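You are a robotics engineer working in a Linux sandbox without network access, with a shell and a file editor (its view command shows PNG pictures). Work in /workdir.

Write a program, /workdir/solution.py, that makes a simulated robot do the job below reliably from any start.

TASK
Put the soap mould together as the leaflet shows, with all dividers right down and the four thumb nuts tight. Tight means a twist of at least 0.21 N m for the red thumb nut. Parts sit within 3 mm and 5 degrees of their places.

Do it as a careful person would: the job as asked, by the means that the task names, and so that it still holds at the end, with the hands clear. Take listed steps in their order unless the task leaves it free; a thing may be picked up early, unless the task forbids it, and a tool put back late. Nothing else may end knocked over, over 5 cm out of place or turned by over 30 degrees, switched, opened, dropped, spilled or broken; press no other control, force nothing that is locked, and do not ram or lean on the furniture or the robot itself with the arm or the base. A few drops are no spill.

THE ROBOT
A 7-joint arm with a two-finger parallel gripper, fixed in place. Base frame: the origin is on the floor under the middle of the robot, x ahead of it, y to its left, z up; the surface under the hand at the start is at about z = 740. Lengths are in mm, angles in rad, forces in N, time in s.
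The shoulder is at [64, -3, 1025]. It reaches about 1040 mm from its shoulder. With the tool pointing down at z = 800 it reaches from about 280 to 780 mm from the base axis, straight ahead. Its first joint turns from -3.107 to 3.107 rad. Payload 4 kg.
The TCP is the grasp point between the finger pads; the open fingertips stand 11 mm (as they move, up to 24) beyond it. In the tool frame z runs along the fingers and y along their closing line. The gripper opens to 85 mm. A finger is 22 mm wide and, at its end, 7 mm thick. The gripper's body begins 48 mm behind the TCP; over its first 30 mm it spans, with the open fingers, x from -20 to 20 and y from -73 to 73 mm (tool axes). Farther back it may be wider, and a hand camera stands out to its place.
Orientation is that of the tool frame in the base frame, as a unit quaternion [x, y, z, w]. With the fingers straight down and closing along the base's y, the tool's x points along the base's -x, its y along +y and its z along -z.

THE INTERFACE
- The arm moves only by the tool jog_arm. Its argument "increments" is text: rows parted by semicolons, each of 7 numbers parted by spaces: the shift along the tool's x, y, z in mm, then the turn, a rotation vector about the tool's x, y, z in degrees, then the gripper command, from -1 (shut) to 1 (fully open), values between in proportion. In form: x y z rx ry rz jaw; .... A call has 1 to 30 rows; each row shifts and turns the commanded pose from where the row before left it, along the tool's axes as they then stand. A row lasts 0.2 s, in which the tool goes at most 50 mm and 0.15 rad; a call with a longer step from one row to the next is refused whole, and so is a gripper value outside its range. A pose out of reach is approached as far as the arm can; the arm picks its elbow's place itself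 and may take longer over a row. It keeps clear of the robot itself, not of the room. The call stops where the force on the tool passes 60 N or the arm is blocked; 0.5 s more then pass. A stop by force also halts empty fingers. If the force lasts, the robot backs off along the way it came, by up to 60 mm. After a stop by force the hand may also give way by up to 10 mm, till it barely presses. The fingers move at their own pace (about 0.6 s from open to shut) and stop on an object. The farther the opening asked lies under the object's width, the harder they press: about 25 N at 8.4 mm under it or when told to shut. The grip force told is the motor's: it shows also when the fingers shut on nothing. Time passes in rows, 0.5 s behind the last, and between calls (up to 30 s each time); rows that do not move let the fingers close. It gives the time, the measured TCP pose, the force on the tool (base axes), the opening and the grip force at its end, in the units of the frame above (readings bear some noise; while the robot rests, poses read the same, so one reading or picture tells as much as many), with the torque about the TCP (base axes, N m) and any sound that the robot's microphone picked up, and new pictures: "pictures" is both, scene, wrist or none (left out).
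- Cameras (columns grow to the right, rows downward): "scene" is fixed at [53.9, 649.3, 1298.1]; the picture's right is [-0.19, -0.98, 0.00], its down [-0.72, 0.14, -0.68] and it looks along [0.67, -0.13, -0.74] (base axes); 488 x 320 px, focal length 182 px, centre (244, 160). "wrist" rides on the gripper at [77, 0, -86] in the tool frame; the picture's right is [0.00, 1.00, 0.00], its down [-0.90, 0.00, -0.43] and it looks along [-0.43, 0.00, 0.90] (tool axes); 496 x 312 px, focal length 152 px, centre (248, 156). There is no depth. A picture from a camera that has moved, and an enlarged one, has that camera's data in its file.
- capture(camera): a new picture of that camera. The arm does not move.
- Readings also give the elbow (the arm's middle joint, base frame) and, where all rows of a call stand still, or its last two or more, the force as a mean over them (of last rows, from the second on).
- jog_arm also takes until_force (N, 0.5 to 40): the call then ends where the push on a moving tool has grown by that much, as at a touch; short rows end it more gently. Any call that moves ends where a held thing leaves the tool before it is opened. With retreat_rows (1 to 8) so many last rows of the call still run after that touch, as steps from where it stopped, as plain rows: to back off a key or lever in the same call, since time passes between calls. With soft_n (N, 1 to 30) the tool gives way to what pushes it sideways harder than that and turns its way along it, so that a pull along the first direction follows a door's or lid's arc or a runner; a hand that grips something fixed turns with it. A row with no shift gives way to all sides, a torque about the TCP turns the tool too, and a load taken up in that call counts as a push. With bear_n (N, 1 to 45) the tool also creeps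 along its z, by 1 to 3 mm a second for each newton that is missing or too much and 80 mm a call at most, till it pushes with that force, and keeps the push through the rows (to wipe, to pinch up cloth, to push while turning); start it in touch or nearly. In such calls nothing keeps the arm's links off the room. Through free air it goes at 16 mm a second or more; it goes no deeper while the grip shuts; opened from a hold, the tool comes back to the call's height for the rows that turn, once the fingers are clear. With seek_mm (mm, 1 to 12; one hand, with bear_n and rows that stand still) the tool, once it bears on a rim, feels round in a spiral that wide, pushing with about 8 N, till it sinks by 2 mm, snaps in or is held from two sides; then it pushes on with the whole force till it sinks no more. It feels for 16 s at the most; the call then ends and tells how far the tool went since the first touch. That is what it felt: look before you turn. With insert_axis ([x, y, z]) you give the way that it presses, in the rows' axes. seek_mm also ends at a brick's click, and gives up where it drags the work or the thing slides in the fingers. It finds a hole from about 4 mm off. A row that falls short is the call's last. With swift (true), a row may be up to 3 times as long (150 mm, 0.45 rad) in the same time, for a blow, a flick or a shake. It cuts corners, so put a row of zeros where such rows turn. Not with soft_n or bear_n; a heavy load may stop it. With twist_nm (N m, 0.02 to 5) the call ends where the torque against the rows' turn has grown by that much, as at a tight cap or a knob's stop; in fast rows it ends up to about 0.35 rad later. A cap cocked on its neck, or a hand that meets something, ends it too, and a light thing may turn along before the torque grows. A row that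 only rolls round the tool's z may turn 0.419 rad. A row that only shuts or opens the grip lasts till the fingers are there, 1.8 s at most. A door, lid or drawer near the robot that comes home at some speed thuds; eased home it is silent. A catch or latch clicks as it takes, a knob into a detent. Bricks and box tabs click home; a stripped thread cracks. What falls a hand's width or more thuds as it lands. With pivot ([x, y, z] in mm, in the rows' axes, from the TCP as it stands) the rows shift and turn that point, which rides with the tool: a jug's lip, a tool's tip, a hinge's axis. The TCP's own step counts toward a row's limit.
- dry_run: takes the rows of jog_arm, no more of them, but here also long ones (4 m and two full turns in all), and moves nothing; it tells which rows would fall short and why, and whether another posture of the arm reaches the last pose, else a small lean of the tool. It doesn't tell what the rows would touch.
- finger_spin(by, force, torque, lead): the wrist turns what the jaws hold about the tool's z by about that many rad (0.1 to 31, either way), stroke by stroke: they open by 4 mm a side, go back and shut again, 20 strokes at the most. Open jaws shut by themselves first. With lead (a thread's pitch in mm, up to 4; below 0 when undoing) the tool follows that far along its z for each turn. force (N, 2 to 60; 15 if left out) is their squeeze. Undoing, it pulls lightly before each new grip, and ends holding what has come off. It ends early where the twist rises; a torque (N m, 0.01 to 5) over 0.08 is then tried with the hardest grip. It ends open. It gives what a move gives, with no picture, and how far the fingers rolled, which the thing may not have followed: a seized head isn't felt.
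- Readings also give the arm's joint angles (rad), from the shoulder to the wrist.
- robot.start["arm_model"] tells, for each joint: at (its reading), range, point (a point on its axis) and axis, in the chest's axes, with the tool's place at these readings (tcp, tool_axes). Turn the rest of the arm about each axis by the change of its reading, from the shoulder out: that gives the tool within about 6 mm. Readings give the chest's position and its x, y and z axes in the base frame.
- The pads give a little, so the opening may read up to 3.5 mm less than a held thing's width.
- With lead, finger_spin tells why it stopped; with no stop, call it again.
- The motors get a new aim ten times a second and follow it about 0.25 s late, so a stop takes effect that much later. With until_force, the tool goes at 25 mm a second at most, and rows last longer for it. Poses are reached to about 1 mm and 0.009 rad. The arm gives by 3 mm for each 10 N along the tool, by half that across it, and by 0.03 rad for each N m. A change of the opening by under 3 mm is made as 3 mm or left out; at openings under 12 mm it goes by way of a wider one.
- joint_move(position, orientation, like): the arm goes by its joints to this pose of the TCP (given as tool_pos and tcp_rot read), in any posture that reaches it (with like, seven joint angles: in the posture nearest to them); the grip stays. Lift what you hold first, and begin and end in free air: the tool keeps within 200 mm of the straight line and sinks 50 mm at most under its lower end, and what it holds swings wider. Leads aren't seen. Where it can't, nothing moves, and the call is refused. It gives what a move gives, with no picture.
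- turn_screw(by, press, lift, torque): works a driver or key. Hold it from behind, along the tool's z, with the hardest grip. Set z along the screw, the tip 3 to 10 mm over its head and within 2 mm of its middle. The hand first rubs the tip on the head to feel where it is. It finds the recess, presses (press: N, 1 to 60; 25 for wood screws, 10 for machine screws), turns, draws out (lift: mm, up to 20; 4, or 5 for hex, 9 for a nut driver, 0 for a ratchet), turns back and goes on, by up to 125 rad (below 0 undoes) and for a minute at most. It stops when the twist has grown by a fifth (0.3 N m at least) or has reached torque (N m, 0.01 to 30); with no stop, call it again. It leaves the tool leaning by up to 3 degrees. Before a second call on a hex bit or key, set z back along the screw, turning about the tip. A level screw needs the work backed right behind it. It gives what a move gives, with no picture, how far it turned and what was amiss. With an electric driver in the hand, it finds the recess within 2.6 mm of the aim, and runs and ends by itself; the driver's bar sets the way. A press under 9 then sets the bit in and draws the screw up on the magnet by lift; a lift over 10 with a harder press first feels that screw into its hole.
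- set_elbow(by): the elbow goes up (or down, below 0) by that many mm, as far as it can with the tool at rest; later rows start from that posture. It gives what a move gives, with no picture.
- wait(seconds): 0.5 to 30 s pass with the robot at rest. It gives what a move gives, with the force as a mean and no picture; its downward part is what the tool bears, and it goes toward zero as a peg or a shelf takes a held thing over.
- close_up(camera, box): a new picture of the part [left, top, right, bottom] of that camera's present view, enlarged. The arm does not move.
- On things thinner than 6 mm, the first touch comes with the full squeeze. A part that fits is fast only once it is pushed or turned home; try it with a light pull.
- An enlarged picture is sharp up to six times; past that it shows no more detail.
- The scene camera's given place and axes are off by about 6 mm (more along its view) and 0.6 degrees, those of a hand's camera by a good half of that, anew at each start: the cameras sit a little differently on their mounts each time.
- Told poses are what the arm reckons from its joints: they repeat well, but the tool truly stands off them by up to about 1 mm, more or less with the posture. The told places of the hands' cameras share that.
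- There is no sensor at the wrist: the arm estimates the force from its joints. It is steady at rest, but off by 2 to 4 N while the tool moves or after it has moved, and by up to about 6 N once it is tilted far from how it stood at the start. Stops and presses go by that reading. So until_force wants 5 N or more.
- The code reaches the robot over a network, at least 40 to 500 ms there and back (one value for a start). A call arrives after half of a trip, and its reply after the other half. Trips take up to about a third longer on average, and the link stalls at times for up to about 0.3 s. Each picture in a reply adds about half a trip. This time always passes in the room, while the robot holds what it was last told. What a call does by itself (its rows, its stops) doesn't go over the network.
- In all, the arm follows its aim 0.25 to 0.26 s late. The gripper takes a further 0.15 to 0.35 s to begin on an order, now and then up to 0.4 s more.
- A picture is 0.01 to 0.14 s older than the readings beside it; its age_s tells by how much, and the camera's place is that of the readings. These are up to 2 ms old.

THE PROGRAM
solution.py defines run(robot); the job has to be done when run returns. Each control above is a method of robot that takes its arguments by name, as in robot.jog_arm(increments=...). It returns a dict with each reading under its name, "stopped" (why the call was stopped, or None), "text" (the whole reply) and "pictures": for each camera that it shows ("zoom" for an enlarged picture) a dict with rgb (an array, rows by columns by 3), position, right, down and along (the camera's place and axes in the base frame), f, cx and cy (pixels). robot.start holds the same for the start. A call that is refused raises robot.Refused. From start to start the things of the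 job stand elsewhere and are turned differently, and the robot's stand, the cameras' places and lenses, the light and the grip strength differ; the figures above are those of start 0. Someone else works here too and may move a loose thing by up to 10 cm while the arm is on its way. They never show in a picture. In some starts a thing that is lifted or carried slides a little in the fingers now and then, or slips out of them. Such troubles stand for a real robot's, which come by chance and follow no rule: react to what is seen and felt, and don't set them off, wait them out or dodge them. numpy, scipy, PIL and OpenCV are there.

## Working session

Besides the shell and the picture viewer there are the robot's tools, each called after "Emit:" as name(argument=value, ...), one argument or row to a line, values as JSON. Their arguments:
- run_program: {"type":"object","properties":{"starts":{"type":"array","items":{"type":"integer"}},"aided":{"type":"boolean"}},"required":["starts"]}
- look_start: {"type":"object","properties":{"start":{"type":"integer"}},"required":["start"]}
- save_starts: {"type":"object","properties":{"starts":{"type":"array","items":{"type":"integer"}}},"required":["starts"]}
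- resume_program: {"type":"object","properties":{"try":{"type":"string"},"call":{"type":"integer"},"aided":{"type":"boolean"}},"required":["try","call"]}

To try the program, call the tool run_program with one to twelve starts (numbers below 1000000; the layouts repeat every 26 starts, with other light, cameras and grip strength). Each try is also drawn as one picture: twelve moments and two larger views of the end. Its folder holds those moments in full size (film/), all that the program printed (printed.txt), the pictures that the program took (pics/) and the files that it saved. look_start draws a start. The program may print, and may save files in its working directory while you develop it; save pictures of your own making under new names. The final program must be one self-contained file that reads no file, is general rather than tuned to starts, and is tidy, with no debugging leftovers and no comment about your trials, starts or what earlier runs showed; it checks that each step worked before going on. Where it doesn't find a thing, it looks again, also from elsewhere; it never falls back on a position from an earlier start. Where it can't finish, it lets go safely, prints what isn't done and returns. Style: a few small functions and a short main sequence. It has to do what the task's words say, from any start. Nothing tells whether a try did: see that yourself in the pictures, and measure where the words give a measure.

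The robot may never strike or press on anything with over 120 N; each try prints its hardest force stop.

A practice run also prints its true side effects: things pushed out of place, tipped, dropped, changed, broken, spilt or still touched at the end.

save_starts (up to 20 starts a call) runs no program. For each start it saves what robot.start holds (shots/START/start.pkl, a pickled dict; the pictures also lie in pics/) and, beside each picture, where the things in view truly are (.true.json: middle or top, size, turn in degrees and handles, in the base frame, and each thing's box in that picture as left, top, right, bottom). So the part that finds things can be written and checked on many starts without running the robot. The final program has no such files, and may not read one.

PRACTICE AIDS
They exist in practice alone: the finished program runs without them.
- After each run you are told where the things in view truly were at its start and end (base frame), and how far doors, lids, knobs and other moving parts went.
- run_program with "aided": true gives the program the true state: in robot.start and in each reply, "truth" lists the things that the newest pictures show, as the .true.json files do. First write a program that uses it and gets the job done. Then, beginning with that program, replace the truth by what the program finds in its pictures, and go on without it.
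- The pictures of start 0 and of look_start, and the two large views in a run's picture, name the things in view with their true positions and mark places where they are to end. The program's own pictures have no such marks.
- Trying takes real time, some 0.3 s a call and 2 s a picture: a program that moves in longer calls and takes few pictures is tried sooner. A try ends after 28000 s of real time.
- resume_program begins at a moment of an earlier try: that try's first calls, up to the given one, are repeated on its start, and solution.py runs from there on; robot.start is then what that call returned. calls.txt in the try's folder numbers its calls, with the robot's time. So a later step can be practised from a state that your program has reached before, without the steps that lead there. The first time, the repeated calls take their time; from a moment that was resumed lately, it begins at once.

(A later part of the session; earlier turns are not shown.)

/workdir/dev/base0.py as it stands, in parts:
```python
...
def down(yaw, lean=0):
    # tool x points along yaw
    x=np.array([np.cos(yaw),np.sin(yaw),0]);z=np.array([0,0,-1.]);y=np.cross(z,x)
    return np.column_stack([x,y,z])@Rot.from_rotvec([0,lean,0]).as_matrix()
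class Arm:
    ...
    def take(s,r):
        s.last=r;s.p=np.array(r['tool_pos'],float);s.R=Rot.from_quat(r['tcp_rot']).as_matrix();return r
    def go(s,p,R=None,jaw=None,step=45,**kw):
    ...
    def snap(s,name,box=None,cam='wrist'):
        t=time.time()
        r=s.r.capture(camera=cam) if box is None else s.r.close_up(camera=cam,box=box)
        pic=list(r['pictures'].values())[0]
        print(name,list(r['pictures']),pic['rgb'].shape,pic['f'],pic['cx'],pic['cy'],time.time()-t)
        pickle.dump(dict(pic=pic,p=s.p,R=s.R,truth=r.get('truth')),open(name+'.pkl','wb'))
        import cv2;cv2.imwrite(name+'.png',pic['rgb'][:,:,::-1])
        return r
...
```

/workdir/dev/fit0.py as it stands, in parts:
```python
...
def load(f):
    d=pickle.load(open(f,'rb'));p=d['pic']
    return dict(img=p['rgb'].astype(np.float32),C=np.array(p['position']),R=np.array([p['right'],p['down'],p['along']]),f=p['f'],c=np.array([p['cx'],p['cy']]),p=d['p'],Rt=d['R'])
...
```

```bash
cd /workdir; python3 -c "
import pickle,numpy as np,glob
np.set_printoptions(suppress=True,linewidth=200)
L=pickle.load(open(sorted(glob.glob('runs/*/log.pkl'))[-1],'rb'))
cum=np.cumsum([l[1] for l in L],0);p=np.array([l[2] for l in L]);tag=np.array([l[0] for l in L])
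e=p-cum-[526,-85,900]
for t in dict.fromkeys(tag[1:]):
    i=np.where(tag==t)[0]
    de=(p[i]-p[i-1])-np.array([L[k][1] for k in i])
    print(t,'step err mean',de.mean(0).round(2),'sd',de.std(0).round(2),'cum err mean',e[i].mean(0).round(2),'sd',e[i].std(0).round(2))
for k in list(range(1,14))+list(range(51,59))+list(range(81,94))+list(range(111,120)): print(L[k][0],L[k][1].round(1),(p[k]-p[k-1]).round(1),e[k].round(1),L[k][3],np.round((np.array(L[k][4])-L[k-1][4])*1000),L[k][5])
"
```

```text
small step err mean [-0.01 -0.    0.02] sd [0.51 0.43 0.51] cum err mean [-0.26 -0.12 -0.24] sd [0.34 0.28 0.34]
mid step err mean [ 0.01  0.02 -0.  ] sd [0.48 0.31 0.44] cum err mean [-0.21 -0.21 -0.08] sd [0.26 0.21 0.3 ]
big step err mean [-0.02 -0.05 -0.11] sd [0.44 0.37 0.3 ] cum err mean [-0.26 -0.3   0.1 ] sd [0.3  0.25 0.28]
rest step err mean [0.01 0.09 0.1 ] sd [0.25 0.15 0.24] cum err mean [-0.25 -0.21  0.2 ] sd [0.27 0.23 0.25]
z step err mean [ 0.02 -0.04  0.04] sd [0.21 0.22 0.3 ] cum err mean [-0.06 -0.32  0.34] sd [0.18 0.2  0.22]
zu step err mean [-0.01  0.01 -0.04] sd [0.21 0.25 0.36] cum err mean [-0.07 -0.37  0.28] sd [0.2  0.23 0.16]
hop step err mean [0.04 0.02 0.01] sd [0.29 0.32 0.45] cum err mean [ 0.19 -0.17  0.46] sd [0.19 0.2  0.3 ]
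small [ 0.1 -0.1  0.3] [0.1 0.  0.1] [-0.4 -0.6 -0.6] [0.0, 1.0, 0.0, 0.001] [ 0. -2.  0.  0.  0.  0.  0.] [0.8, 0.7, -0.2]
small [ 0.1 -0.3  0.2] [-0.2  0.   0.9] [-0.6 -0.4  0.1] [0.0, 1.0, 0.0, 0.0] [ 0.  0.  0. -2.  1.  3.  0.] [1.8, 0.5, 0.6]
small [ 0.7  0.5 -0.4] [ 0.6  1.1 -0.8] [-0.7  0.3 -0.3] [0.0, 1.0, 0.0, 0.0] [ 1.  2.  0.  0. -1. -2. -2.] [1.0, 0.6, 1.1]
small [-0.6 -0.3  0. ] [-0.6 -1.1 -0.3] [-0.6 -0.5 -0.7] [0.0, 1.0, 0.0, 0.0] [-1.  0.  0.  2.  0. -1.  2.] [1.6, 0.3, 0.6]
small [-1.2 -0.1 -0.6] [-0.7  0.5  0.3] [-0.2  0.1  0.3] [0.0, 1.0, 0.0, 0.001] [ 1. -3.  0.  4.  0. -2.  0.] [1.6, 0.0, 1.3]
small [-0.4 -0.3 -0.2] [-0.5 -0.8 -0.9] [-0.3 -0.4 -0.5] [0.0, 1.0, 0.0, 0.001] [-3.  1.  0.  1.  0. -2.  3.] [1.6, -0.7, 2.5]
small [ 0.2  0.5 -0.1] [0.4 0.9 0.1] [-0.1 -0.1 -0.3] [0.0, 1.0, 0.0, 0.001] [ 3.  0.  0. -1.  0.  0. -2.] [2.2, -0.4, 2.0]
small [ 0.7 -0.3  0.2] [ 0.8 -0.3  0.9] [ 0.  -0.   0.4] [0.0, 1.0, 0.0, 0.0] [-1.  0.  0. -4.  0.  5. -1.] [0.7, 0.9, 1.0]
small [ 0.5  0.  -0.4] [ 0.  -0.1 -1.2] [-0.4 -0.2 -0.4] [0.0, 1.0, 0.0, 0.0] [ 0.  2. -2.  2. -2. -3.  1.] [2.1, 1.3, 0.8]
small [-0.5 -0.2  0.1] [0.1 0.  0.1] [ 0.1  0.  -0.4] [0.0, 1.0, 0.0, 0.0] [0. 0. 0. 0. 0. 0. 0.] [2.1, 1.4, 0.5]
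small [-0.5 -0.1 -0.1] [-1.3 -0.7  0. ] [-0.7 -0.5 -0.4] [0.0, 1.0, 0.0, 0.001] [ 0. -2.  2.  3.  2. -4.  2.] [2.1, 0.4, 0.9]
small [0.3 0.1 0.2] [1.2 0.9 0.1] [ 0.2  0.2 -0.4] [0.0, 1.0, 0.0, 0.0] [ 0.  2. -2. -5. -2.  4. -2.] [2.3, 0.4, 0.9]
small [-0.3 -0.1  0.4] [-0.4 -0.4  0.1] [ 0.2 -0.1 -0.7] [0.0, 1.0, 0.0, 0.001] [ 0. -2.  2.  2.  2.  0.  0.] [2.3, 0.0, 1.6]
big [-2.9  0.8 -4.2] [-3.1  1.  -4.9] [-0.5 -0.2 -0.5] [0.0, 1.0, 0.0, 0.0] [  4.   0.  -1.  17.  -3. -17.   4.] [0.2, -0.8, 2.8]
rest [0. 0. 0.] [0.1 0.  0.4] [-0.4 -0.2 -0.1] [0.0, 1.0, 0.0, 0.001] [0. 0. 0. 0. 0. 2. 0.] [0.2, -1.0, 2.6]
big [-5.1 -0.1 -7.4] [-4.5 -0.2 -7.1] [ 0.2 -0.2  0.3] [0.0, 1.0, 0.0, 0.0] [ -2.   2.  -4.  26.  -7. -26.  10.] [1.5, 1.4, 2.6]
rest [0. 0. 0.] [0.1 0.  0.3] [ 0.3 -0.2  0.6] [0.0, 1.0, 0.0, 0.001] [ 0.  0.  0. -1.  1.  1. -1.] [1.6, 1.5, 2.4]
big [ 3.  -1.1 -5.9] [ 2.1 -1.  -6. ] [-0.6 -0.2  0.5] [0.0, 1.0, 0.0, 0.0] [ -9.  14.  -5.   0. -10. -10.   8.] [0.5, 2.6, 2.2]
rest [0. 0. 0.] [0.  0.2 0.1] [-0.6  0.   0.6] [0.0, 1.0, 0.0, 0.001] [ 2. -2.  0.  1.  0. -2.  0.] [0.6, 2.5, 2.1]
big [-20.    5.1  -1.5] [-20.2   4.7  -1.7] [-0.8 -0.4  0.4] [0.0, 1.0, 0.0, 0.001] [ 25. -38.   9.  72.  12. -38.   0.] [0.2, -0.3, 0.3]
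rest [0. 0. 0.] [ 0.4  0.3 -0.2] [-0.4 -0.1  0.2] [0.0, 1.0, 0.0, 0.0] [ 1.  2.  0. -2.  0.  0. -1.] [0.1, -0.4, 0.4]
z [ 0.  0. -4.] [ 0.1 -0.2 -3.5] [-0.4  0.1  0.5] [0.0, 1.0, 0.0, 0.0] [-1.  5. -4.  4. -4. -9.  3.] [1.1, -1.0, 2.6]
z [ 0.  0. -4.] [ 0.2 -0.1 -4.4] [-0.2 -0.   0.1] [0.0, 1.0, 0.0, 0.0] [ -4.   7.  -3.   5.  -7. -11.   5.] [1.6, -0.1, 0.7]
z [ 0.  0. -4.] [ 0.1 -0.2 -3.8] [-0.1 -0.2  0.3] [0.0, 1.0, 0.0, 0.001] [ -3.   5.  -4.   5.  -5. -10.   5.] [2.1, -2.0, 1.6]
z [ 0.  0. -4.] [ 0.1 -0.1 -4.2] [-0.  -0.3  0.1] [0.0, 1.0, 0.0, 0.0] [-4.  7. -3.  4. -5. -9.  4.] [0.5, -0.4, 0.1]
z [ 0.  0. -4.] [ 0.1  0.3 -3.7] [ 0.1 -0.   0.4] [0.0, 1.0, 0.0, 0.0] [-2.  6. -4.  5. -5. -9.  5.] [2.5, 0.9, 0.4]
z [0. 0. 4.] [-0.1 -0.2  4. ] [-0.  -0.2  0.4] [0.0, 1.0, 0.0, 0.001] [ 4. -6.  4. -2.  3.  7. -3.] [0.7, -0.3, -0.5]
z [0. 0. 4.] [0.1 0.1 3.8] [ 0.1 -0.1  0.2] [0.0, 1.0, 0.0, 0.001] [ 2. -7.  3. -7.  5. 11. -6.] [1.3, 0.0, -0.8]
z [0. 0. 4.] [-0.4  0.   3.7] [-0.3 -0.1 -0.1] [0.0, 1.0, 0.0, 0.001] [ 3. -5.  6. -3.  6.  9. -3.] [0.3, -1.8, -0.1]
z [0. 0. 4.] [ 0.4 -0.5  4.5] [ 0.1 -0.6  0.4] [0.0, 1.0, 0.0, 0.001] [ 4. -5.  3. -7.  7. 12. -5.] [1.4, -1.2, 2.1]
z [0. 0. 4.] [-0.4  0.2  3.6] [-0.3 -0.4  0. ] [0.0, 1.0, 0.0, 0.001] [ 1. -7.  4. -6.  5.  9. -4.] [2.0, -0.5, 2.6]
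z [ 0.  0. -4.] [ 0.4  0.  -3.9] [ 0.1 -0.4  0.1] [0.0, 1.0, 0.0, 0.0] [-3.  9. -4.  4. -7. -7.  4.] [0.6, 0.2, 0.1]
z [ 0.  0. -4.] [-0.1 -0.2 -3.7] [-0.  -0.6  0.4] [0.0, 1.0, 0.0, 0.0] [ -2.   3.  -3.   5.  -4. -11.   5.] [1.5, -0.5, 3.0]
z [ 0.  0. -4.] [ 0.2  0.3 -3.9] [ 0.2 -0.3  0.5] [0.0, 1.0, 0.0, 0.0] [ -2.   7.  -4.   7.  -7. -10.   3.] [-0.2, 0.0, 1.5]
hop [ 0.8 -0.6 -0.3] [ 1.  -0.2 -0.1] [-0.   0.   0.6] [0.0, 1.0, 0.0, 0.001] [-2.  1.  0. -5. -2.  2.  0.] [2.1, 0.7, -0.2]
hop [-0.2  0.3 -0.3] [-0.1 -0.2 -0.8] [ 0.1 -0.5  0.2] [0.0, 1.0, 0.0, 0.0] [ 2.  2.  0.  2. -1. -2.  2.] [1.1, -2.4, 0.9]
hop [-0.3 -0.8  0.4] [-0.2 -0.4  0.5] [ 0.2 -0.1  0.3] [0.0, 1.0, 0.0, 0.001] [-2. -2.  0.  2.  0.  0.  0.] [1.9, 0.2, 2.2]
hop [ 0.4 -0.2  0.1] [0.1 0.  0.5] [-0.1  0.2  0.7] [0.0, 1.0, 0.0, 0.0] [ 0.  0.  2. -2.  1.  2.  0.] [1.1, 0.3, 1.8]
hop [-0.6 -0.2  0.7] [-0.4 -0.5  0.2] [ 0.2 -0.1  0.2] [0.0, 1.0, 0.0, 0.0] [0. 0. 0. 0. 0. 0. 1.] [0.4, -2.9, 0.0]
hop [ 0.1  1.2 -0.4] [ 0.1  1.3 -0.5] [0.2 0.  0.1] [0.0, 1.0, 0.0, 0.0] [ 4.  0.  0.  0. -1.  0. -1.] [0.6, -1.2, 0.5]
hop [ 0.3 -0.1  0.3] [ 0.4 -0.2  0.8] [ 0.3 -0.1  0.6] [0.0, 1.0, 0.0, 0.0] [ 0.  0.  2.  0.  1.  2. -2.] [1.2, -0.2, 2.5]
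hop [-0.  -0.3 -0.4] [-0.2 -0.7 -0.7] [ 0.1 -0.5  0.4] [0.0, 1.0, 0.0, 0.0] [-2.  0.  0.  0. -1. -2.  3.] [-0.5, 1.3, 1.0]
hop [ 1.5 -0.  -1. ] [ 1.8  0.2 -0.8] [ 0.4 -0.2  0.6] [0.0, 1.0, 0.0, 0.0] [-2.  6. -2. -5. -2.  0. -1.] [0.5, 0.3, 0.7]
```

```bash
cd /workdir; cat > dev/reach0.py <<'E'
import json,pickle,numpy as np
np.set_printoptions(suppress=True,linewidth=200)
def things(s):
    th={}
    for c in('scene','wrist'):
        for t in json.load(open(f'shots/{s}/pics/000_{c}.true.json'))['things']:
            th[(t['name'],tuple(t['centre']))]=t
    return list(th.values())
def outline(t,n=60):
    a=np.radians(t['yaw']);u=np.array([np.cos(a),np.sin(a)]);v=np.array([-u[1],u[0]]);c=np.array(t['centre'][:2]);L,W=t['size'][:2]
    s=np.linspace(-.5,.5,n)[:,None]
    return np.vstack([c+u*L*s+v*W/2,c+u*L*s-v*W/2,c+v*W*s+u*L/2,c+v*W*s-u*L/2]),c,u,v
if __name__=='__main__':
 for s in range(26):
    T=things(s);st=pickle.load(open(f'shots/{s}/start.pkl','rb'));m=st['arm_model'];P=np.array(m['point'])
    sh=P[0][:2]
    b=[t for t in T if t['name']=='soap mould board'][0];_,c,u,v=outline(b)
    d=lambda p,z:np.hypot(np.linalg.norm(p-sh),z+309.4-1025)
    wall=max(d(c+v*k*76.5,885) for k in(1,-1));nut=max(d(c+v*k*76.5+u*j*112,855) for k in(1,-1) for j in(1,-1))
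    pk={}
    for t in T: pk.setdefault(t['name'][:5],[]).append(round(d(np.array(t['centre'][:2]),t['foot_top_z'][1]+5)))
    gaps=[]
    for t in T:
        if 'wall' in t['name'] or 'bar' in t['name']:
            _,c,u,v=outline(t);g=999
            for o in T:
                if o is t or o['foot_top_z'][1]<t['foot_top_z'][1]-20: continue
                q=outline(o)[0]-c;k=abs(q@u)<13
                if k.any(): g=min(g,abs(q@v)[k].min()-t['size'][1]/2)
            gaps.append(round(g))
    print(s,sh,st['chest position'][2],np.linalg.norm(P[3]-P[1]).round(),np.linalg.norm(P[5]-P[3]).round(),'wall',round(wall),'nut',round(nut),{k:max(x) for k,x in pk.items() if k[:4] not in('soap','divi')},'minnut',min(pk['red t']),sorted(gaps)[:3])
E
python3 dev/reach0.py
```

```text
0 [60.  0.] 1024.6 421.0 314.0 wall 611 nut 623 {'long ': 738, 'short': 548, 'white': 695, 'blue ': 626, 'clamp': 449, 'red t': 390} minnut 337 [25, 27, 56]
1 [60.  0.] 1024.9 421.0 314.0 wall 634 nut 639 {'long ': 686, 'short': 540, 'white': 749, 'blue ': 690, 'clamp': 535, 'red t': 386} minnut 313 [32, 32, 73]
2 [60.  0.] 1024.8 421.0 314.0 wall 688 nut 694 {'long ': 797, 'short': 641, 'white': 764, 'blue ': 688, 'clamp': 536, 'red t': 462} minnut 375 [40, 41, 42]
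3 [60.  0.] 1024.6 421.0 314.0 wall 653 nut 673 {'long ': 754, 'short': 554, 'white': 708, 'blue ': 635, 'clamp': 479, 'red t': 409} minnut 302 [25, 28, 44]
4 [60.  0.] 1024.8 421.0 314.0 wall 602 nut 631 {'long ': 575, 'short': 437, 'white': 708, 'blue ': 655, 'clamp': 591, 'red t': 433} minnut 274 [33, 34, 44]
5 [60.  0.] 1024.9 421.0 314.0 wall 709 nut 741 {'long ': 708, 'short': 573, 'white': 781, 'blue ': 733, 'clamp': 622, 'red t': 471} minnut 422 [27, 33, 35]
6 [60.  0.] 1024.9 421.0 314.0 wall 573 nut 600 {'long ': 671, 'short': 567, 'white': 623, 'blue ': 573, 'clamp': 426, 'red t': 342} minnut 220 [18, 31, 51]
7 [60.  0.] 1024.9 421.0 314.0 wall 702 nut 718 {'long ': 862, 'short': 591, 'white': 802, 'blue ': 735, 'clamp': 621, 'red t': 459} minnut 359 [35, 38, 62]
8 [60.  0.] 1024.8 421.0 314.0 wall 632 nut 651 {'long ': 664, 'short': 532, 'white': 730, 'blue ': 697, 'clamp': 514, 'red t': 577} minnut 321 [30, 32, 38]
9 [60.  0.] 1024.7 421.0 314.0 wall 720 nut 731 {'long ': 793, 'short': 642, 'white': 747, 'blue ': 681, 'clamp': 514, 'red t': 428} minnut 359 [37, 45, 46]
10 [60.  0.] 1025.0 421.0 314.0 wall 699 nut 710 {'long ': 774, 'short': 617, 'white': 776, 'blue ': 708, 'clamp': 516, 'red t': 443} minnut 366 [44, 46, 54]
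11 [60.  0.] 1024.9 421.0 314.0 wall 640 nut 664 {'long ': 707, 'short': 559, 'white': 688, 'blue ': 613, 'clamp': 814, 'red t': 437} minnut 301 [29, 35, 58]
12 [60.  0.] 1024.7 421.0 314.0 wall 673 nut 694 {'long ': 705, 'short': 582, 'white': 688, 'blue ': 639, 'clamp': 522, 'red t': 508} minnut 394 [32, 33, 36]
13 [60.  0.] 1024.6 421.0 314.0 wall 710 nut 713 {'long ': 764, 'short': 591, 'white': 740, 'blue ': 672, 'clamp': 541, 'red t': 476} minnut 368 [30, 50, 60]
14 [60.  0.] 1024.9 421.0 314.0 wall 579 nut 599 {'long ': 692, 'short': 494, 'white': 710, 'blue ': 639, 'clamp': 443, 'red t': 340} minnut 268 [44, 55, 62]
15 [60.  0.] 1024.8 421.0 314.0 wall 640 nut 672 {'long ': 638, 'short': 513, 'white': 776, 'blue ': 703, 'clamp': 541, 'red t': 439} minnut 320 [26, 36, 39]
16 [60.  0.] 1024.7 421.0 314.0 wall 672 nut 683 {'long ': 794, 'short': 595, 'white': 679, 'blue ': 612, 'clamp': 480, 'red t': 422} minnut 349 [54, 64, 64]
17 [60.  0.] 1024.6 421.0 314.0 wall 658 nut 662 {'long ': 797, 'short': 587, 'white': 635, 'blue ': 559, 'clamp': 524, 'red t': 413} minnut 398 [31, 40, 41]
18 [60.  0.] 1024.8 421.0 314.0 wall 668 nut 672 {'long ': 804, 'short': 562, 'white': 691, 'blue ': 619, 'clamp': 570, 'red t': 442} minnut 356 [22, 29, 61]
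19 [60.  0.] 1024.8 421.0 314.0 wall 643 nut 674 {'long ': 773, 'short': 498, 'white': 791, 'blue ': 733, 'clamp': 616, 'red t': 497} minnut 332 [33, 37, 78]
20 [60.  0.] 1025.0 421.0 314.0 wall 611 nut 646 {'long ': 619, 'short': 423, 'white': 745, 'blue ': 682, 'clamp': 630, 'red t': 452} minnut 298 [21, 22, 22]
21 [60.  0.] 1024.7 421.0 314.0 wall 731 nut 743 {'long ': 741, 'short': 646, 'white': 779, 'blue ': 719, 'clamp': 643, 'red t': 500} minnut 432 [33, 35, 36]
22 [60.  0.] 1024.8 421.0 314.0 wall 600 nut 611 {'long ': 753, 'short': 561, 'white': 719, 'blue ': 644, 'clamp': 542, 'red t': 394} minnut 312 [22, 24, 33]
23 [60.  0.] 1024.7 421.0 314.0 wall 607 nut 630 {'long ': 719, 'short': 526, 'white': 683, 'blue ': 625, 'clamp': 452, 'red t': 376} minnut 265 [66, 66, 98]
24 [60.  0.] 1024.7 421.0 314.0 wall 649 nut 682 {'long ': 638, 'short': 525, 'white': 765, 'blue ': 714, 'clamp': 650, 'red t': 411} minnut 336 [30, 31, 35]
25 [60.  0.] 1024.9 421.0 314.0 wall 591 nut 624 {'long ': 706, 'short': 479, 'white': 678, 'blue ': 628, 'clamp': 493, 'red t': 380} minnut 226 [84, 105, 112]
```

```bash
cd /workdir; cat > dev/reach1.py <<'E'
import sys;sys.path.insert(0,'dev')
from reach0 import *
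for s in range(26):
    for t in things(s):
        if t['name'][:4] in('soap','divi','red '):continue
        _,c,u,v=outline(t);c=c-[60,0]
        if u@c>0:u=-u
        if v@c>0:v=-v
        z=t['foot_top_z'][1]+(0 if 'bar' not in t['name'] else 12)
        def D(off,pitch,roll):
            p,r=np.radians([pitch,roll])
            w=c+u*(off+309.4*np.sin(p))+v*309.4*np.cos(p)*np.sin(r)
            return np.hypot(np.linalg.norm(w),z+309.4*np.cos(p)*np.cos(r)-1025)
        if D(0,0,0)>728:
            need=lambda off,p:next(r for r in np.arange(0,40,.5) if D(off,p,r)<728)
            print(s,t['name'][:5],round(D(0,0,0)),'perp',round(-v@c),'along',round(-u@c),'roll needed: centre',need(0,0),'off40',need(40,0),'off40+p15',need(40,15),'off40+p30',need(40,30),'p30',need(0,30))
E
python3 dev/reach1.py
cat dev/base0.py > solution.py; cat >> solution.py <<'E'
def at(c,yaw,x,y,z):
    a=np.radians(yaw);return np.array([c[0]+x*np.cos(a)-y*np.sin(a),c[1]+x*np.sin(a)+y*np.cos(a),z])
def run(robot):
    a=Arm(robot)
    B=(526,-85);R=down(np.radians(-85))
    a.go(at(B,-85,0,0,900),R,jaw=-1)
    for P in (at(B,-85,0,0,0),at(B,-85,0,-80,0),at(B,-85,0,-130,0)):
        a.go(P+[0,0,800],R);a.go(P+[0,0,755],R,until_force=6,step=2);print(a.p,a.last['text'][:150])
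        a.take(robot.jog_arm(increments='0 0 0 0 0 0 -1'));print(a.p,a.last['force'])
        a.go(P+[0,0,800],R)
    a.go(at(B,-85,0,-130,770),R);a.go(at(B,-85,0,-95,770),R,until_force=20,step=2)
    a.go(at(B,-85,0,-140,770),R);a.go(at(B,-85,0,-140,900),R)
    H=(480,-398)
    a.go(at(H,-84,0,-105,900),down(np.radians(-84)));a.go(at(H,-84,0,-105,768));a.go(at(H,-84,0,-70,768),until_force=20,step=2)
    a.go(at(H,-84,0,-110,768));a.go(at(H,-84,0,-110,900))
    a.go([700,-450,900],down(np.radians(-120)))
    u=np.array([640,-450.]);u/=np.linalg.norm(u)
    a.go([*([60,0]+u*690),850])
    for r in (700,710,715,720,725,730,740):
        a.go([*([60,0]+u*r),850],down(np.radians(-120)));print('d',np.hypot(np.linalg.norm(a.p[:2]-[60,0]),a.p[2]+309.4-1025))
    a.go([500,-200,1000]);a.snap('x')
E
```

```text
0 long  738 perp 590 along 436 roll needed: centre 2.5 off40 0.0 off40+p15 0.0 off40+p30 0.0 p30 0.0
1 white 748 perp 599 along 441 roll needed: centre 5.0 off40 0.0 off40+p15 0.0 off40+p30 0.0 p30 0.0
2 long  796 perp 733 along 303 roll needed: centre 14.0 off40 11.0 off40+p15 6.0 off40+p30 3.0 p30 4.5
2 white 763 perp 758 along 44 roll needed: centre 7.0 off40 6.5 off40+p15 7.5 off40+p30 10.0 p30 8.5
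3 long  754 perp 724 along 195 roll needed: centre 5.0 off40 3.5 off40+p15 1.0 off40+p30 0.0 p30 0.0
5 white 756 perp 477 along 581 roll needed: centre 8.5 off40 0.0 off40+p15 0.0 off40+p30 0.0 p30 0.0
5 white 780 perp 515 along 581 roll needed: centre 15.5 off40 6.5 off40+p15 0.0 off40+p30 0.0 p30 0.0
5 blue  733 perp 439 along 581 roll needed: centre 1.5 off40 0.0 off40+p15 0.0 off40+p30 0.0 p30 0.0
7 long  862 perp 847 along 140 roll needed: centre 26.0 off40 24.5 off40+p15 24.0 off40+p30 27.0 p30 26.5
7 white 768 perp 680 along 348 roll needed: centre 8.5 off40 5.0 off40+p15 0.0 off40+p30 0.0 p30 0.0
7 white 802 perp 717 along 349 roll needed: centre 15.5 off40 12.0 off40+p15 6.0 off40+p30 1.5 p30 4.0
7 blue  735 perp 642 along 348 roll needed: centre 1.5 off40 0.0 off40+p15 0.0 off40+p30 0.0 p30 0.0
8 white 729 perp 350 along 635 roll needed: centre 0.5 off40 0.0 off40+p15 0.0 off40+p30 0.0 p30 0.0
9 long  792 perp 680 along 399 roll needed: centre 14.5 off40 9.5 off40+p15 2.5 off40+p30 0.0 p30 0.0
9 long  750 perp 586 along 463 roll needed: centre 5.5 off40 0.0 off40+p15 0.0 off40+p30 0.0 p30 0.0
9 white 747 perp 654 along 351 roll needed: centre 4.0 off40 0.5 off40+p15 0.0 off40+p30 0.0 p30 0.0
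10 long  773 perp 717 along 280 roll needed: centre 9.5 off40 6.5 off40+p15 2.0 off40+p30 0.0 p30 0.5
10 white 741 perp 651 along 344 roll needed: centre 3.0 off40 0.0 off40+p15 0.0 off40+p30 0.0 p30 0.0
10 white 775 perp 690 along 344 roll needed: centre 10.0 off40 6.5 off40+p15 0.5 off40+p30 0.0 p30 0.0
11 clamp 814 perp 748 along 318 roll needed: centre 18.0 off40 14.5 off40+p15 9.5 off40+p30 7.0 p30 8.5
13 long  763 perp 735 along 192 roll needed: centre 7.0 off40 5.0 off40+p15 3.0 off40+p30 2.0 p30 2.0
13 white 740 perp 674 along 295 roll needed: centre 2.5 off40 0.0 off40+p15 0.0 off40+p30 0.0 p30 0.0
15 white 739 perp 711 along 185 roll needed: centre 2.5 off40 0.5 off40+p15 0.0 off40+p30 0.0 p30 0.0
15 white 775 perp 749 along 184 roll needed: centre 9.5 off40 7.5 off40+p15 5.5 off40+p30 5.0 p30 5.0
16 long  793 perp 714 along 338 roll needed: centre 14.0 off40 10.0 off40+p15 4.5 off40+p30 0.5 p30 2.5
17 long  797 perp 793 along 23 roll needed: centre 13.0 off40 13.0 off40+p15 14.5 off40+p30 19.0 p30 17.0
18 long  803 perp 576 along 556 roll needed: centre 21.0 off40 12.5 off40+p15 0.0 off40+p30 0.0 p30 0.0
19 long  773 perp 385 along 666 roll needed: centre 18.5 off40 4.0 off40+p15 0.0 off40+p30 0.0 p30 0.0
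19 white 761 perp 593 along 470 roll needed: centre 8.0 off40 2.5 off40+p15 0.0 off40+p30 0.0 p30 0.0
19 white 791 perp 631 along 469 roll needed: centre 15.0 off40 9.0 off40+p15 0.0 off40+p30 0.0 p30 0.0
19 blue  732 perp 555 along 470 roll needed: centre 1.5 off40 0.0 off40+p15 0.0 off40+p30 0.0 p30 0.0
20 white 744 perp 622 along 400 roll needed: centre 4.0 off40 0.0 off40+p15 0.0 off40+p30 0.0 p30 0.0
21 long  741 perp 575 along 461 roll needed: centre 3.5 off40 0.0 off40+p15 0.0 off40+p30 0.0 p30 0.0
21 white 748 perp 580 along 465 roll needed: centre 5.0 off40 0.0 off40+p15 0.0 off40+p30 0.0 p30 0.0
21 white 778 perp 618 along 466 roll needed: centre 12.0 off40 6.5 off40+p15 0.0 off40+p30 0.0 p30 0.0
22 long  753 perp 655 along 363 roll needed: centre 5.5 off40 1.5 off40+p15 0.0 off40+p30 0.0 p30 0.0
24 white 738 perp 493 along 544 roll needed: centre 3.0 off40 0.0 off40+p15 0.0 off40+p30 0.0 p30 0.0
24 white 765 perp 532 along 544 roll needed: centre 10.5 off40 2.5 off40+p15 0.0 off40+p30 0.0 p30 0.0
```

Emit:
run_program(
  starts=[6],
)

```text
start 6: the program ran to its end; ended at 51 s after 33 calls; force stops 0; side effects: none; picture: runs/009_start6/film.png
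truly, at the start (base frame, mm): soap mould board middle [526.0, -85.0, 788.0], turned -85.0 degrees; long mould wall middle [685.0, 230.0, 765.0], turned -81.0 degrees; short mould wall middle [576.0, 220.0, 765.0], turned -79.0 degrees; long mould wall middle [529.0, 253.0, 765.0], turned -91.0 degrees; short mould wall middle [463.0, 193.0, 765.0], turned -118.0 degrees; white divider middle [499.0, -396.0, 772.0], turned -84.0 degrees; blue divider middle [423.0, -404.0, 772.0], turned -84.0 degrees; clamp bar middle [341.0, 246.0, 746.0], turned -111.0 degrees; white divider middle [537.0, -392.0, 772.0], turned -84.0 degrees; blue divider middle [461.0, -400.0, 772.0], turned -84.0 degrees; clamp bar middle [344.0, -315.0, 746.0], turned -90.0 degrees; red thumb nut middle [272.0, 36.0, 748.0], turned 75.0 degrees; red thumb nut middle [360.0, 52.0, 748.0], turned -96.0 degrees; red thumb nut middle [354.0, -169.0, 748.0], turned 89.0 degrees; red thumb nut middle [304.0, -180.0, 748.0], turned -25.0 degrees; soap mould leaflet middle [762.0, -216.0, 873.0], turned -88.0 degrees
truly, at the end (base frame, mm): soap mould board middle [538.0, -84.0, 788.0], turned -85.0 degrees; long mould wall middle [685.0, 230.0, 765.0], turned -81.0 degrees; short mould wall middle [576.0, 220.0, 765.0], turned -79.0 degrees; long mould wall middle [529.0, 253.0, 765.0], turned -91.0 degrees; short mould wall middle [463.0, 193.0, 765.0], turned -118.0 degrees; white divider middle [516.0, -393.0, 772.0], turned -84.0 degrees; blue divider middle [442.0, -401.0, 772.0], turned -84.0 degrees; clamp bar middle [341.0, 246.0, 746.0], turned -111.0 degrees; white divider middle [553.0, -390.0, 772.0], turned -84.0 degrees; blue divider middle [478.0, -397.0, 772.0], turned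 -84.0 degrees; clamp bar middle [343.0, -315.0, 746.0], turned -91.0 degrees; red thumb nut middle [272.0, 36.0, 748.0], turned 75.0 degrees; red thumb nut middle [360.0, 52.0, 748.0], turned -96.0 degrees; red thumb nut middle [354.0, -169.0, 748.0], turned 89.0 degrees; red thumb nut middle [304.0, -180.0, 748.0], turned -25.0 degrees; soap mould leaflet middle [762.0, -216.0, 873.0], turned -88.0 degrees
6, 1.9] 0.0 27.7 [0.017, 0.284, 0.393, 2.075, -0.155, 0.808, -1.011]
go [ 375.6 -409.   900. ] err [-0.7 -0.5  0.3] [-0.4  -0.1   0.16] None [1.9, -0.7, 1.7] 0.0 29.8 [-0.661, 0.644, 0.422, 1.48, -0.276, 1.084, -0.326]
go [ 375.6 -409.   768. ] err [ 1.4 -0.9  0.9] [-0.09  0.08  0.  ] None [1.5, -0.4, 0.2] 0.0 31.0 [-0.7, 0.84, 0.351, 1.592, -0.363, 0.778, -0.264]
go [ 410.4 -405.3  768. ] err [-1.1  1.1  0.8] [ 0.24  0.09 -0.08] None [-0.2, -0.2, 4.2] 0.0 35.0 [-0.649, 0.866, 0.356, 1.532, -0.368, 0.813, -0.323]
go [ 370.6 -409.5  768. ] err [ 1.1  0.6 -0.7] [-0.16 -0.01 -0.  ] None [2.3, 1.1, -0.2] 0.0 35.9 [-0.707, 0.836, 0.347, 1.609, -0.365, 0.766, -0.253]
go [ 370.6 -409.5  900. ] err [-0.7  0.3  0. ] [0. 0. 0.] None [1.4, 0.1, 0.5] 0.0 37.0 [-0.667, 0.635, 0.422, 1.496, -0.272, 1.072, -0.319]
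go [ 700. -450.  900.] err [-79.5   9.7  -0.1] [ 0.2   0.11 -8.4 ] None [-0.2, 1.1, 1.1] 0.0 40.3 [-0.654, 1.29, 0.508, 0.049, -0.503, 1.805, -1.269]
go [ 624.4 -396.9  850. ] err [ 0.5  0.9 -0.2] [ 0.16 -0.03  0.  ] None [1.1, -0.4, 0.1] 0.0 41.9 [-0.476, 1.131, 0.52, 0.637, -0.471, 1.44, -1.169]
go [ 632.6 -402.6  850. ] err [-0.2 -0.1  0. ] [-0.11  0.2  -0.16] None [1.1, 1.2, 2.2] 0.0 43.0 [-0.499, 1.182, 0.538, 0.511, -0.492, 1.511, -1.339]
d 712.6516750839781
go [ 640.8 -408.4  850. ] err [0.3 0.1 0. ] [-0.08 -0.31 -0.16] None [-0.3, -0.7, 0.8] 0.0 43.8 [-0.532, 1.236, 0.531, 0.375, -0.503, 1.58, -1.372]
d 722.8066546456251
go [ 644.9 -411.3  850. ] err [-0.9 -0.3 -0.4] [-0.02  0.26  0.25] None [0.9, 1.6, 1.0] 0.0 44.5 [-0.541, 1.258, 0.534, 0.321, -0.501, 1.604, -1.398]
d 726.9295426655874
go [ 649.  -414.1  850. ] err [ 0.8 -0.4  1. ] [ 0.02 -0.26 -0.26] None [0.6, 1.1, 0.2] 0.0 45.3 [-0.583, 1.325, 0.525, 0.141, -0.517, 1.696, -1.436]
d 733.4899113143956
go [ 653.1 -417.   850. ] err [-0.4  0.7 -0.8] [0.36 0.07 0.1 ] None [0.3, -0.1, 0.2] 0.0 46.1 [-0.6, 1.361, 0.559, 0.044, -0.553, 1.737, -1.471]
d 736.510651654136
go [ 657.2 -419.9  850. ] err [-4.6  3.7 -0.9] [0.26 0.02 0.1 ] None [0.5, -0.1, 0.0] 0.0 46.9 [-0.6, 1.361, 0.559, 0.045, -0.553, 1.737, -1.471]
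d 736.3555187543582
go [ 665.3 -425.6  850. ] err [-12.3   8.2  -0.6] [ 0.41 -0.03  0.16] None [-0.6, -0.3, 1.4] 0.0 47.9 [-0.604, 1.365, 0.557, 0.037, -0.553, 1.738, -1.473]
d 737.4104691418478
go [ 500. -200. 1000.] err [ 0.6  0.8 -0.3] [0.  0.  0.1] None [-0.2, 1.0, 0.7] 0.0 50.8 [-0.005, 0.494, 0.672, 1.449, -0.312, 1.299, -1.396]
x ['wrist'] (312, 496, 3) 151.5 248.0 156.0 0.42171669006347656
```

```bash
cd /workdir; cut -c1-200 $(ls -d runs/*|tail -1)/printed.txt | grep -v '^tcp_rot\|^ft_\|^time\|^tool\|^$'
```

```text
go [526. -85. 900.] err [-0.8  0.2  0.1] [-0.09  0.24 -0.19] None [0.9, -0.2, 1.3] 0.0 3.0 [0.037, 0.541, 0.328, 1.648, -0.195, 0.986, -1.122]
go [526. -85. 800.] err [ 0.3 -0.3 -1.1] [-0.15 -0.33 -0.11] None [2.0, 0.6, 1.8] 0.0 4.1 [-0.007, 0.705, 0.276, 1.744, -0.274, 0.733, -1.058]
go [526. -85. 755.] err [ 0.8  0.2 29.4] [ 0.01 -0.16 -0.11] stopped in row 11: the force on the tool changed by as much as was asked; the commanded pose now lies on the row's line, as far along as th
[526.8 -84.8 784.4] time_s: 6.9
force: [1.6, 1.3, 1.8]
grip_width:
[526.9 -84.9 784.4] [1.8, 1.1, 1.1]
go [526. -85. 800.] err [-0.7  0.7 -0.1] [0.07 0.25 0.38] None [0.0, 1.3, 0.1] 0.0 8.4 [0.005, 0.7, 0.284, 1.752, -0.272, 0.724, -1.07]
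go [446.3 -92.  800. ] err [-0.3 -0.   0.9] [ 0.33 -0.15 -0.11] None [0.7, -0.8, -0.1] 0.0 9.4 [-0.051, 0.583, 0.265, 2.016, -0.281, 0.571, -0.972]
go [446.3 -92.  755. ] err [ 0.1 -0.9 29.4] [ 0.09 -0.24 -0.11] stopped in row 10: the force on the tool changed by as much as was asked; the commanded pose now lies on the row's line, as far along as
[446.4 -92.9 784.4] time_s: 12.1
force: [1.3, -1.2, 0.9]
grip_width
[446.6 -92.8 784.4] [1.6, -1.2, 0.4]
go [446.3 -92.  800. ] err [-0.2  0.8  0.3] [-0.18  0.32 -0.11] None [2.5, 1.1, 2.2] 0.0 13.6 [-0.033, 0.586, 0.278, 2.014, -0.274, 0.576, -0.984]
go [396.5 -96.3 800. ] err [-0.1 -0.2 -0.2] [ 0.17 -0.15  0.38] None [-0.1, -1.0, 0.0] 0.0 14.5 [-0.094, 0.524, 0.258, 2.166, -0.288, 0.483, -0.916]
go [396.5 -96.3 755. ] err [-0.2 -0.5  9.3] [ 0.01 -0.16 -0.11] stopped in row 21: the force on the tool changed by as much as was asked; the commanded pose now lies on the row's line, as far along as
[396.3 -96.8 764.3] time_s: 19.2
force: [1.7, 2.2, 2.7]
grip_width
[396.3 -96.7 764.3] [1.6, 2.3, 2.4]
go [396.5 -96.3 800. ] err [ 0.2 -0.1 -0.1] [-0.09  0.24  0.06] None [2.3, 0.8, 0.4] 0.0 20.8 [-0.072, 0.525, 0.276, 2.164, -0.284, 0.485, -0.918]
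go [396.5 -96.3 770. ] err [ 0.3  0.2 -0.3] [-0.24 -0.09 -0.27] None [1.2, 0.4, 0.5] 0.0 21.6 [-0.119, 0.604, 0.222, 2.176, -0.328, 0.398, -0.874]
go [431.4 -93.3 770. ] err [-5.5 -0.3 -0.5] [-0.4  -0.1  -0.11] None [-6.8, -0.3, 1.8] 0.0 25.7 [-0.077, 0.637, 0.243, 2.084, -0.325, 0.464, -0.915]
go [386.5 -97.2 770. ] err [4.7 1.4 0.2] [0.63 0.35 0.38] None [-0.5, 1.1, 1.3] 0.0 26.5 [-0.126, 0.592, 0.215, 2.21, -0.342, 0.36, -0.862]
go [386.5 -97.2 900. ] err [ 0.2 -0.6  0.3] [ 0.09 -0.24 -0.27] None [-0.6, 0.6, 1.9] 0.0 27.7 [0.017, 0.284, 0.393, 2.075, -0.155, 0.808, -1.011]
go [ 375.6 -409.   900. ] err [-0.7 -0.5  0.3] [-0.4  -0.1   0.16] None [1.9, -0.7, 1.7] 0.0 29.8 [-0.661, 0.644, 0.422, 1.48, -0.276, 1.084, -0.326]
go [ 375.6 -409.   768. ] err [ 1.4 -0.9  0.9] [-0.09  0.08  0.  ] None [1.5, -0.4, 0.2] 0.0 31.0 [-0.7, 0.84, 0.351, 1.592, -0.363, 0.778, -0.264]
go [ 410.4 -405.3  768. ] err [-1.1  1.1  0.8] [ 0.24  0.09 -0.08] None [-0.2, -0.2, 4.2] 0.0 35.0 [-0.649, 0.866, 0.356, 1.532, -0.368, 0.813, -0.323]
go [ 370.6 -409.5  768. ] err [ 1.1  0.6 -0.7] [-0.16 -0.01 -0.  ] None [2.3, 1.1, -0.2] 0.0 35.9 [-0.707, 0.836, 0.347, 1.609, -0.365, 0.766, -0.253]
go [ 370.6 -409.5  900. ] err [-0.7  0.3  0. ] [0. 0. 0.] None [1.4, 0.1, 0.5] 0.0 37.0 [-0.667, 0.635, 0.422, 1.496, -0.272, 1.072, -0.319]
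go [ 700. -450.  900.] err [-79.5   9.7  -0.1] [ 0.2   0.11 -8.4 ] None [-0.2, 1.1, 1.1] 0.0 40.3 [-0.654, 1.29, 0.508, 0.049, -0.503, 1.805, -1.269]
go [ 624.4 -396.9  850. ] err [ 0.5  0.9 -0.2] [ 0.16 -0.03  0.  ] None [1.1, -0.4, 0.1] 0.0 41.9 [-0.476, 1.131, 0.52, 0.637, -0.471, 1.44, -1.169]
go [ 632.6 -402.6  850. ] err [-0.2 -0.1  0. ] [-0.11  0.2  -0.16] None [1.1, 1.2, 2.2] 0.0 43.0 [-0.499, 1.182, 0.538, 0.511, -0.492, 1.511, -1.339]
d 712.6516750839781
go [ 640.8 -408.4  850. ] err [0.3 0.1 0. ] [-0.08 -0.31 -0.16] None [-0.3, -0.7, 0.8] 0.0 43.8 [-0.532, 1.236, 0.531, 0.375, -0.503, 1.58, -1.372]
d 722.8066546456251
go [ 644.9 -411.3  850. ] err [-0.9 -0.3 -0.4] [-0.02  0.26  0.25] None [0.9, 1.6, 1.0] 0.0 44.5 [-0.541, 1.258, 0.534, 0.321, -0.501, 1.604, -1.398]
d 726.9295426655874
go [ 649.  -414.1  850. ] err [ 0.8 -0.4  1. ] [ 0.02 -0.26 -0.26] None [0.6, 1.1, 0.2] 0.0 45.3 [-0.583, 1.325, 0.525, 0.141, -0.517, 1.696, -1.436]
d 733.4899113143956
go [ 653.1 -417.   850. ] err [-0.4  0.7 -0.8] [0.36 0.07 0.1 ] None [0.3, -0.1, 0.2] 0.0 46.1 [-0.6, 1.361, 0.559, 0.044, -0.553, 1.737, -1.471]
d 736.510651654136
go [ 657.2 -419.9  850. ] err [-4.6  3.7 -0.9] [0.26 0.02 0.1 ] None [0.5, -0.1, 0.0] 0.0 46.9 [-0.6, 1.361, 0.559, 0.045, -0.553, 1.737, -1.471]
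d 736.3555187543582
go [ 665.3 -425.6  850. ] err [-12.3   8.2  -0.6] [ 0.41 -0.03  0.16] None [-0.6, -0.3, 1.4] 0.0 47.9 [-0.604, 1.365, 0.557, 0.037, -0.553, 1.738, -1.473]
d 737.4104691418478
go [ 500. -200. 1000.] err [ 0.6  0.8 -0.3] [0.  0.  0.1] None [-0.2, 1.0, 0.7] 0.0 50.8 [-0.005, 0.494, 0.672, 1.449, -0.312, 1.299, -1.396]
x ['wrist'] (312, 496, 3) 151.5 248.0 156.0 0.42171669006347656
```

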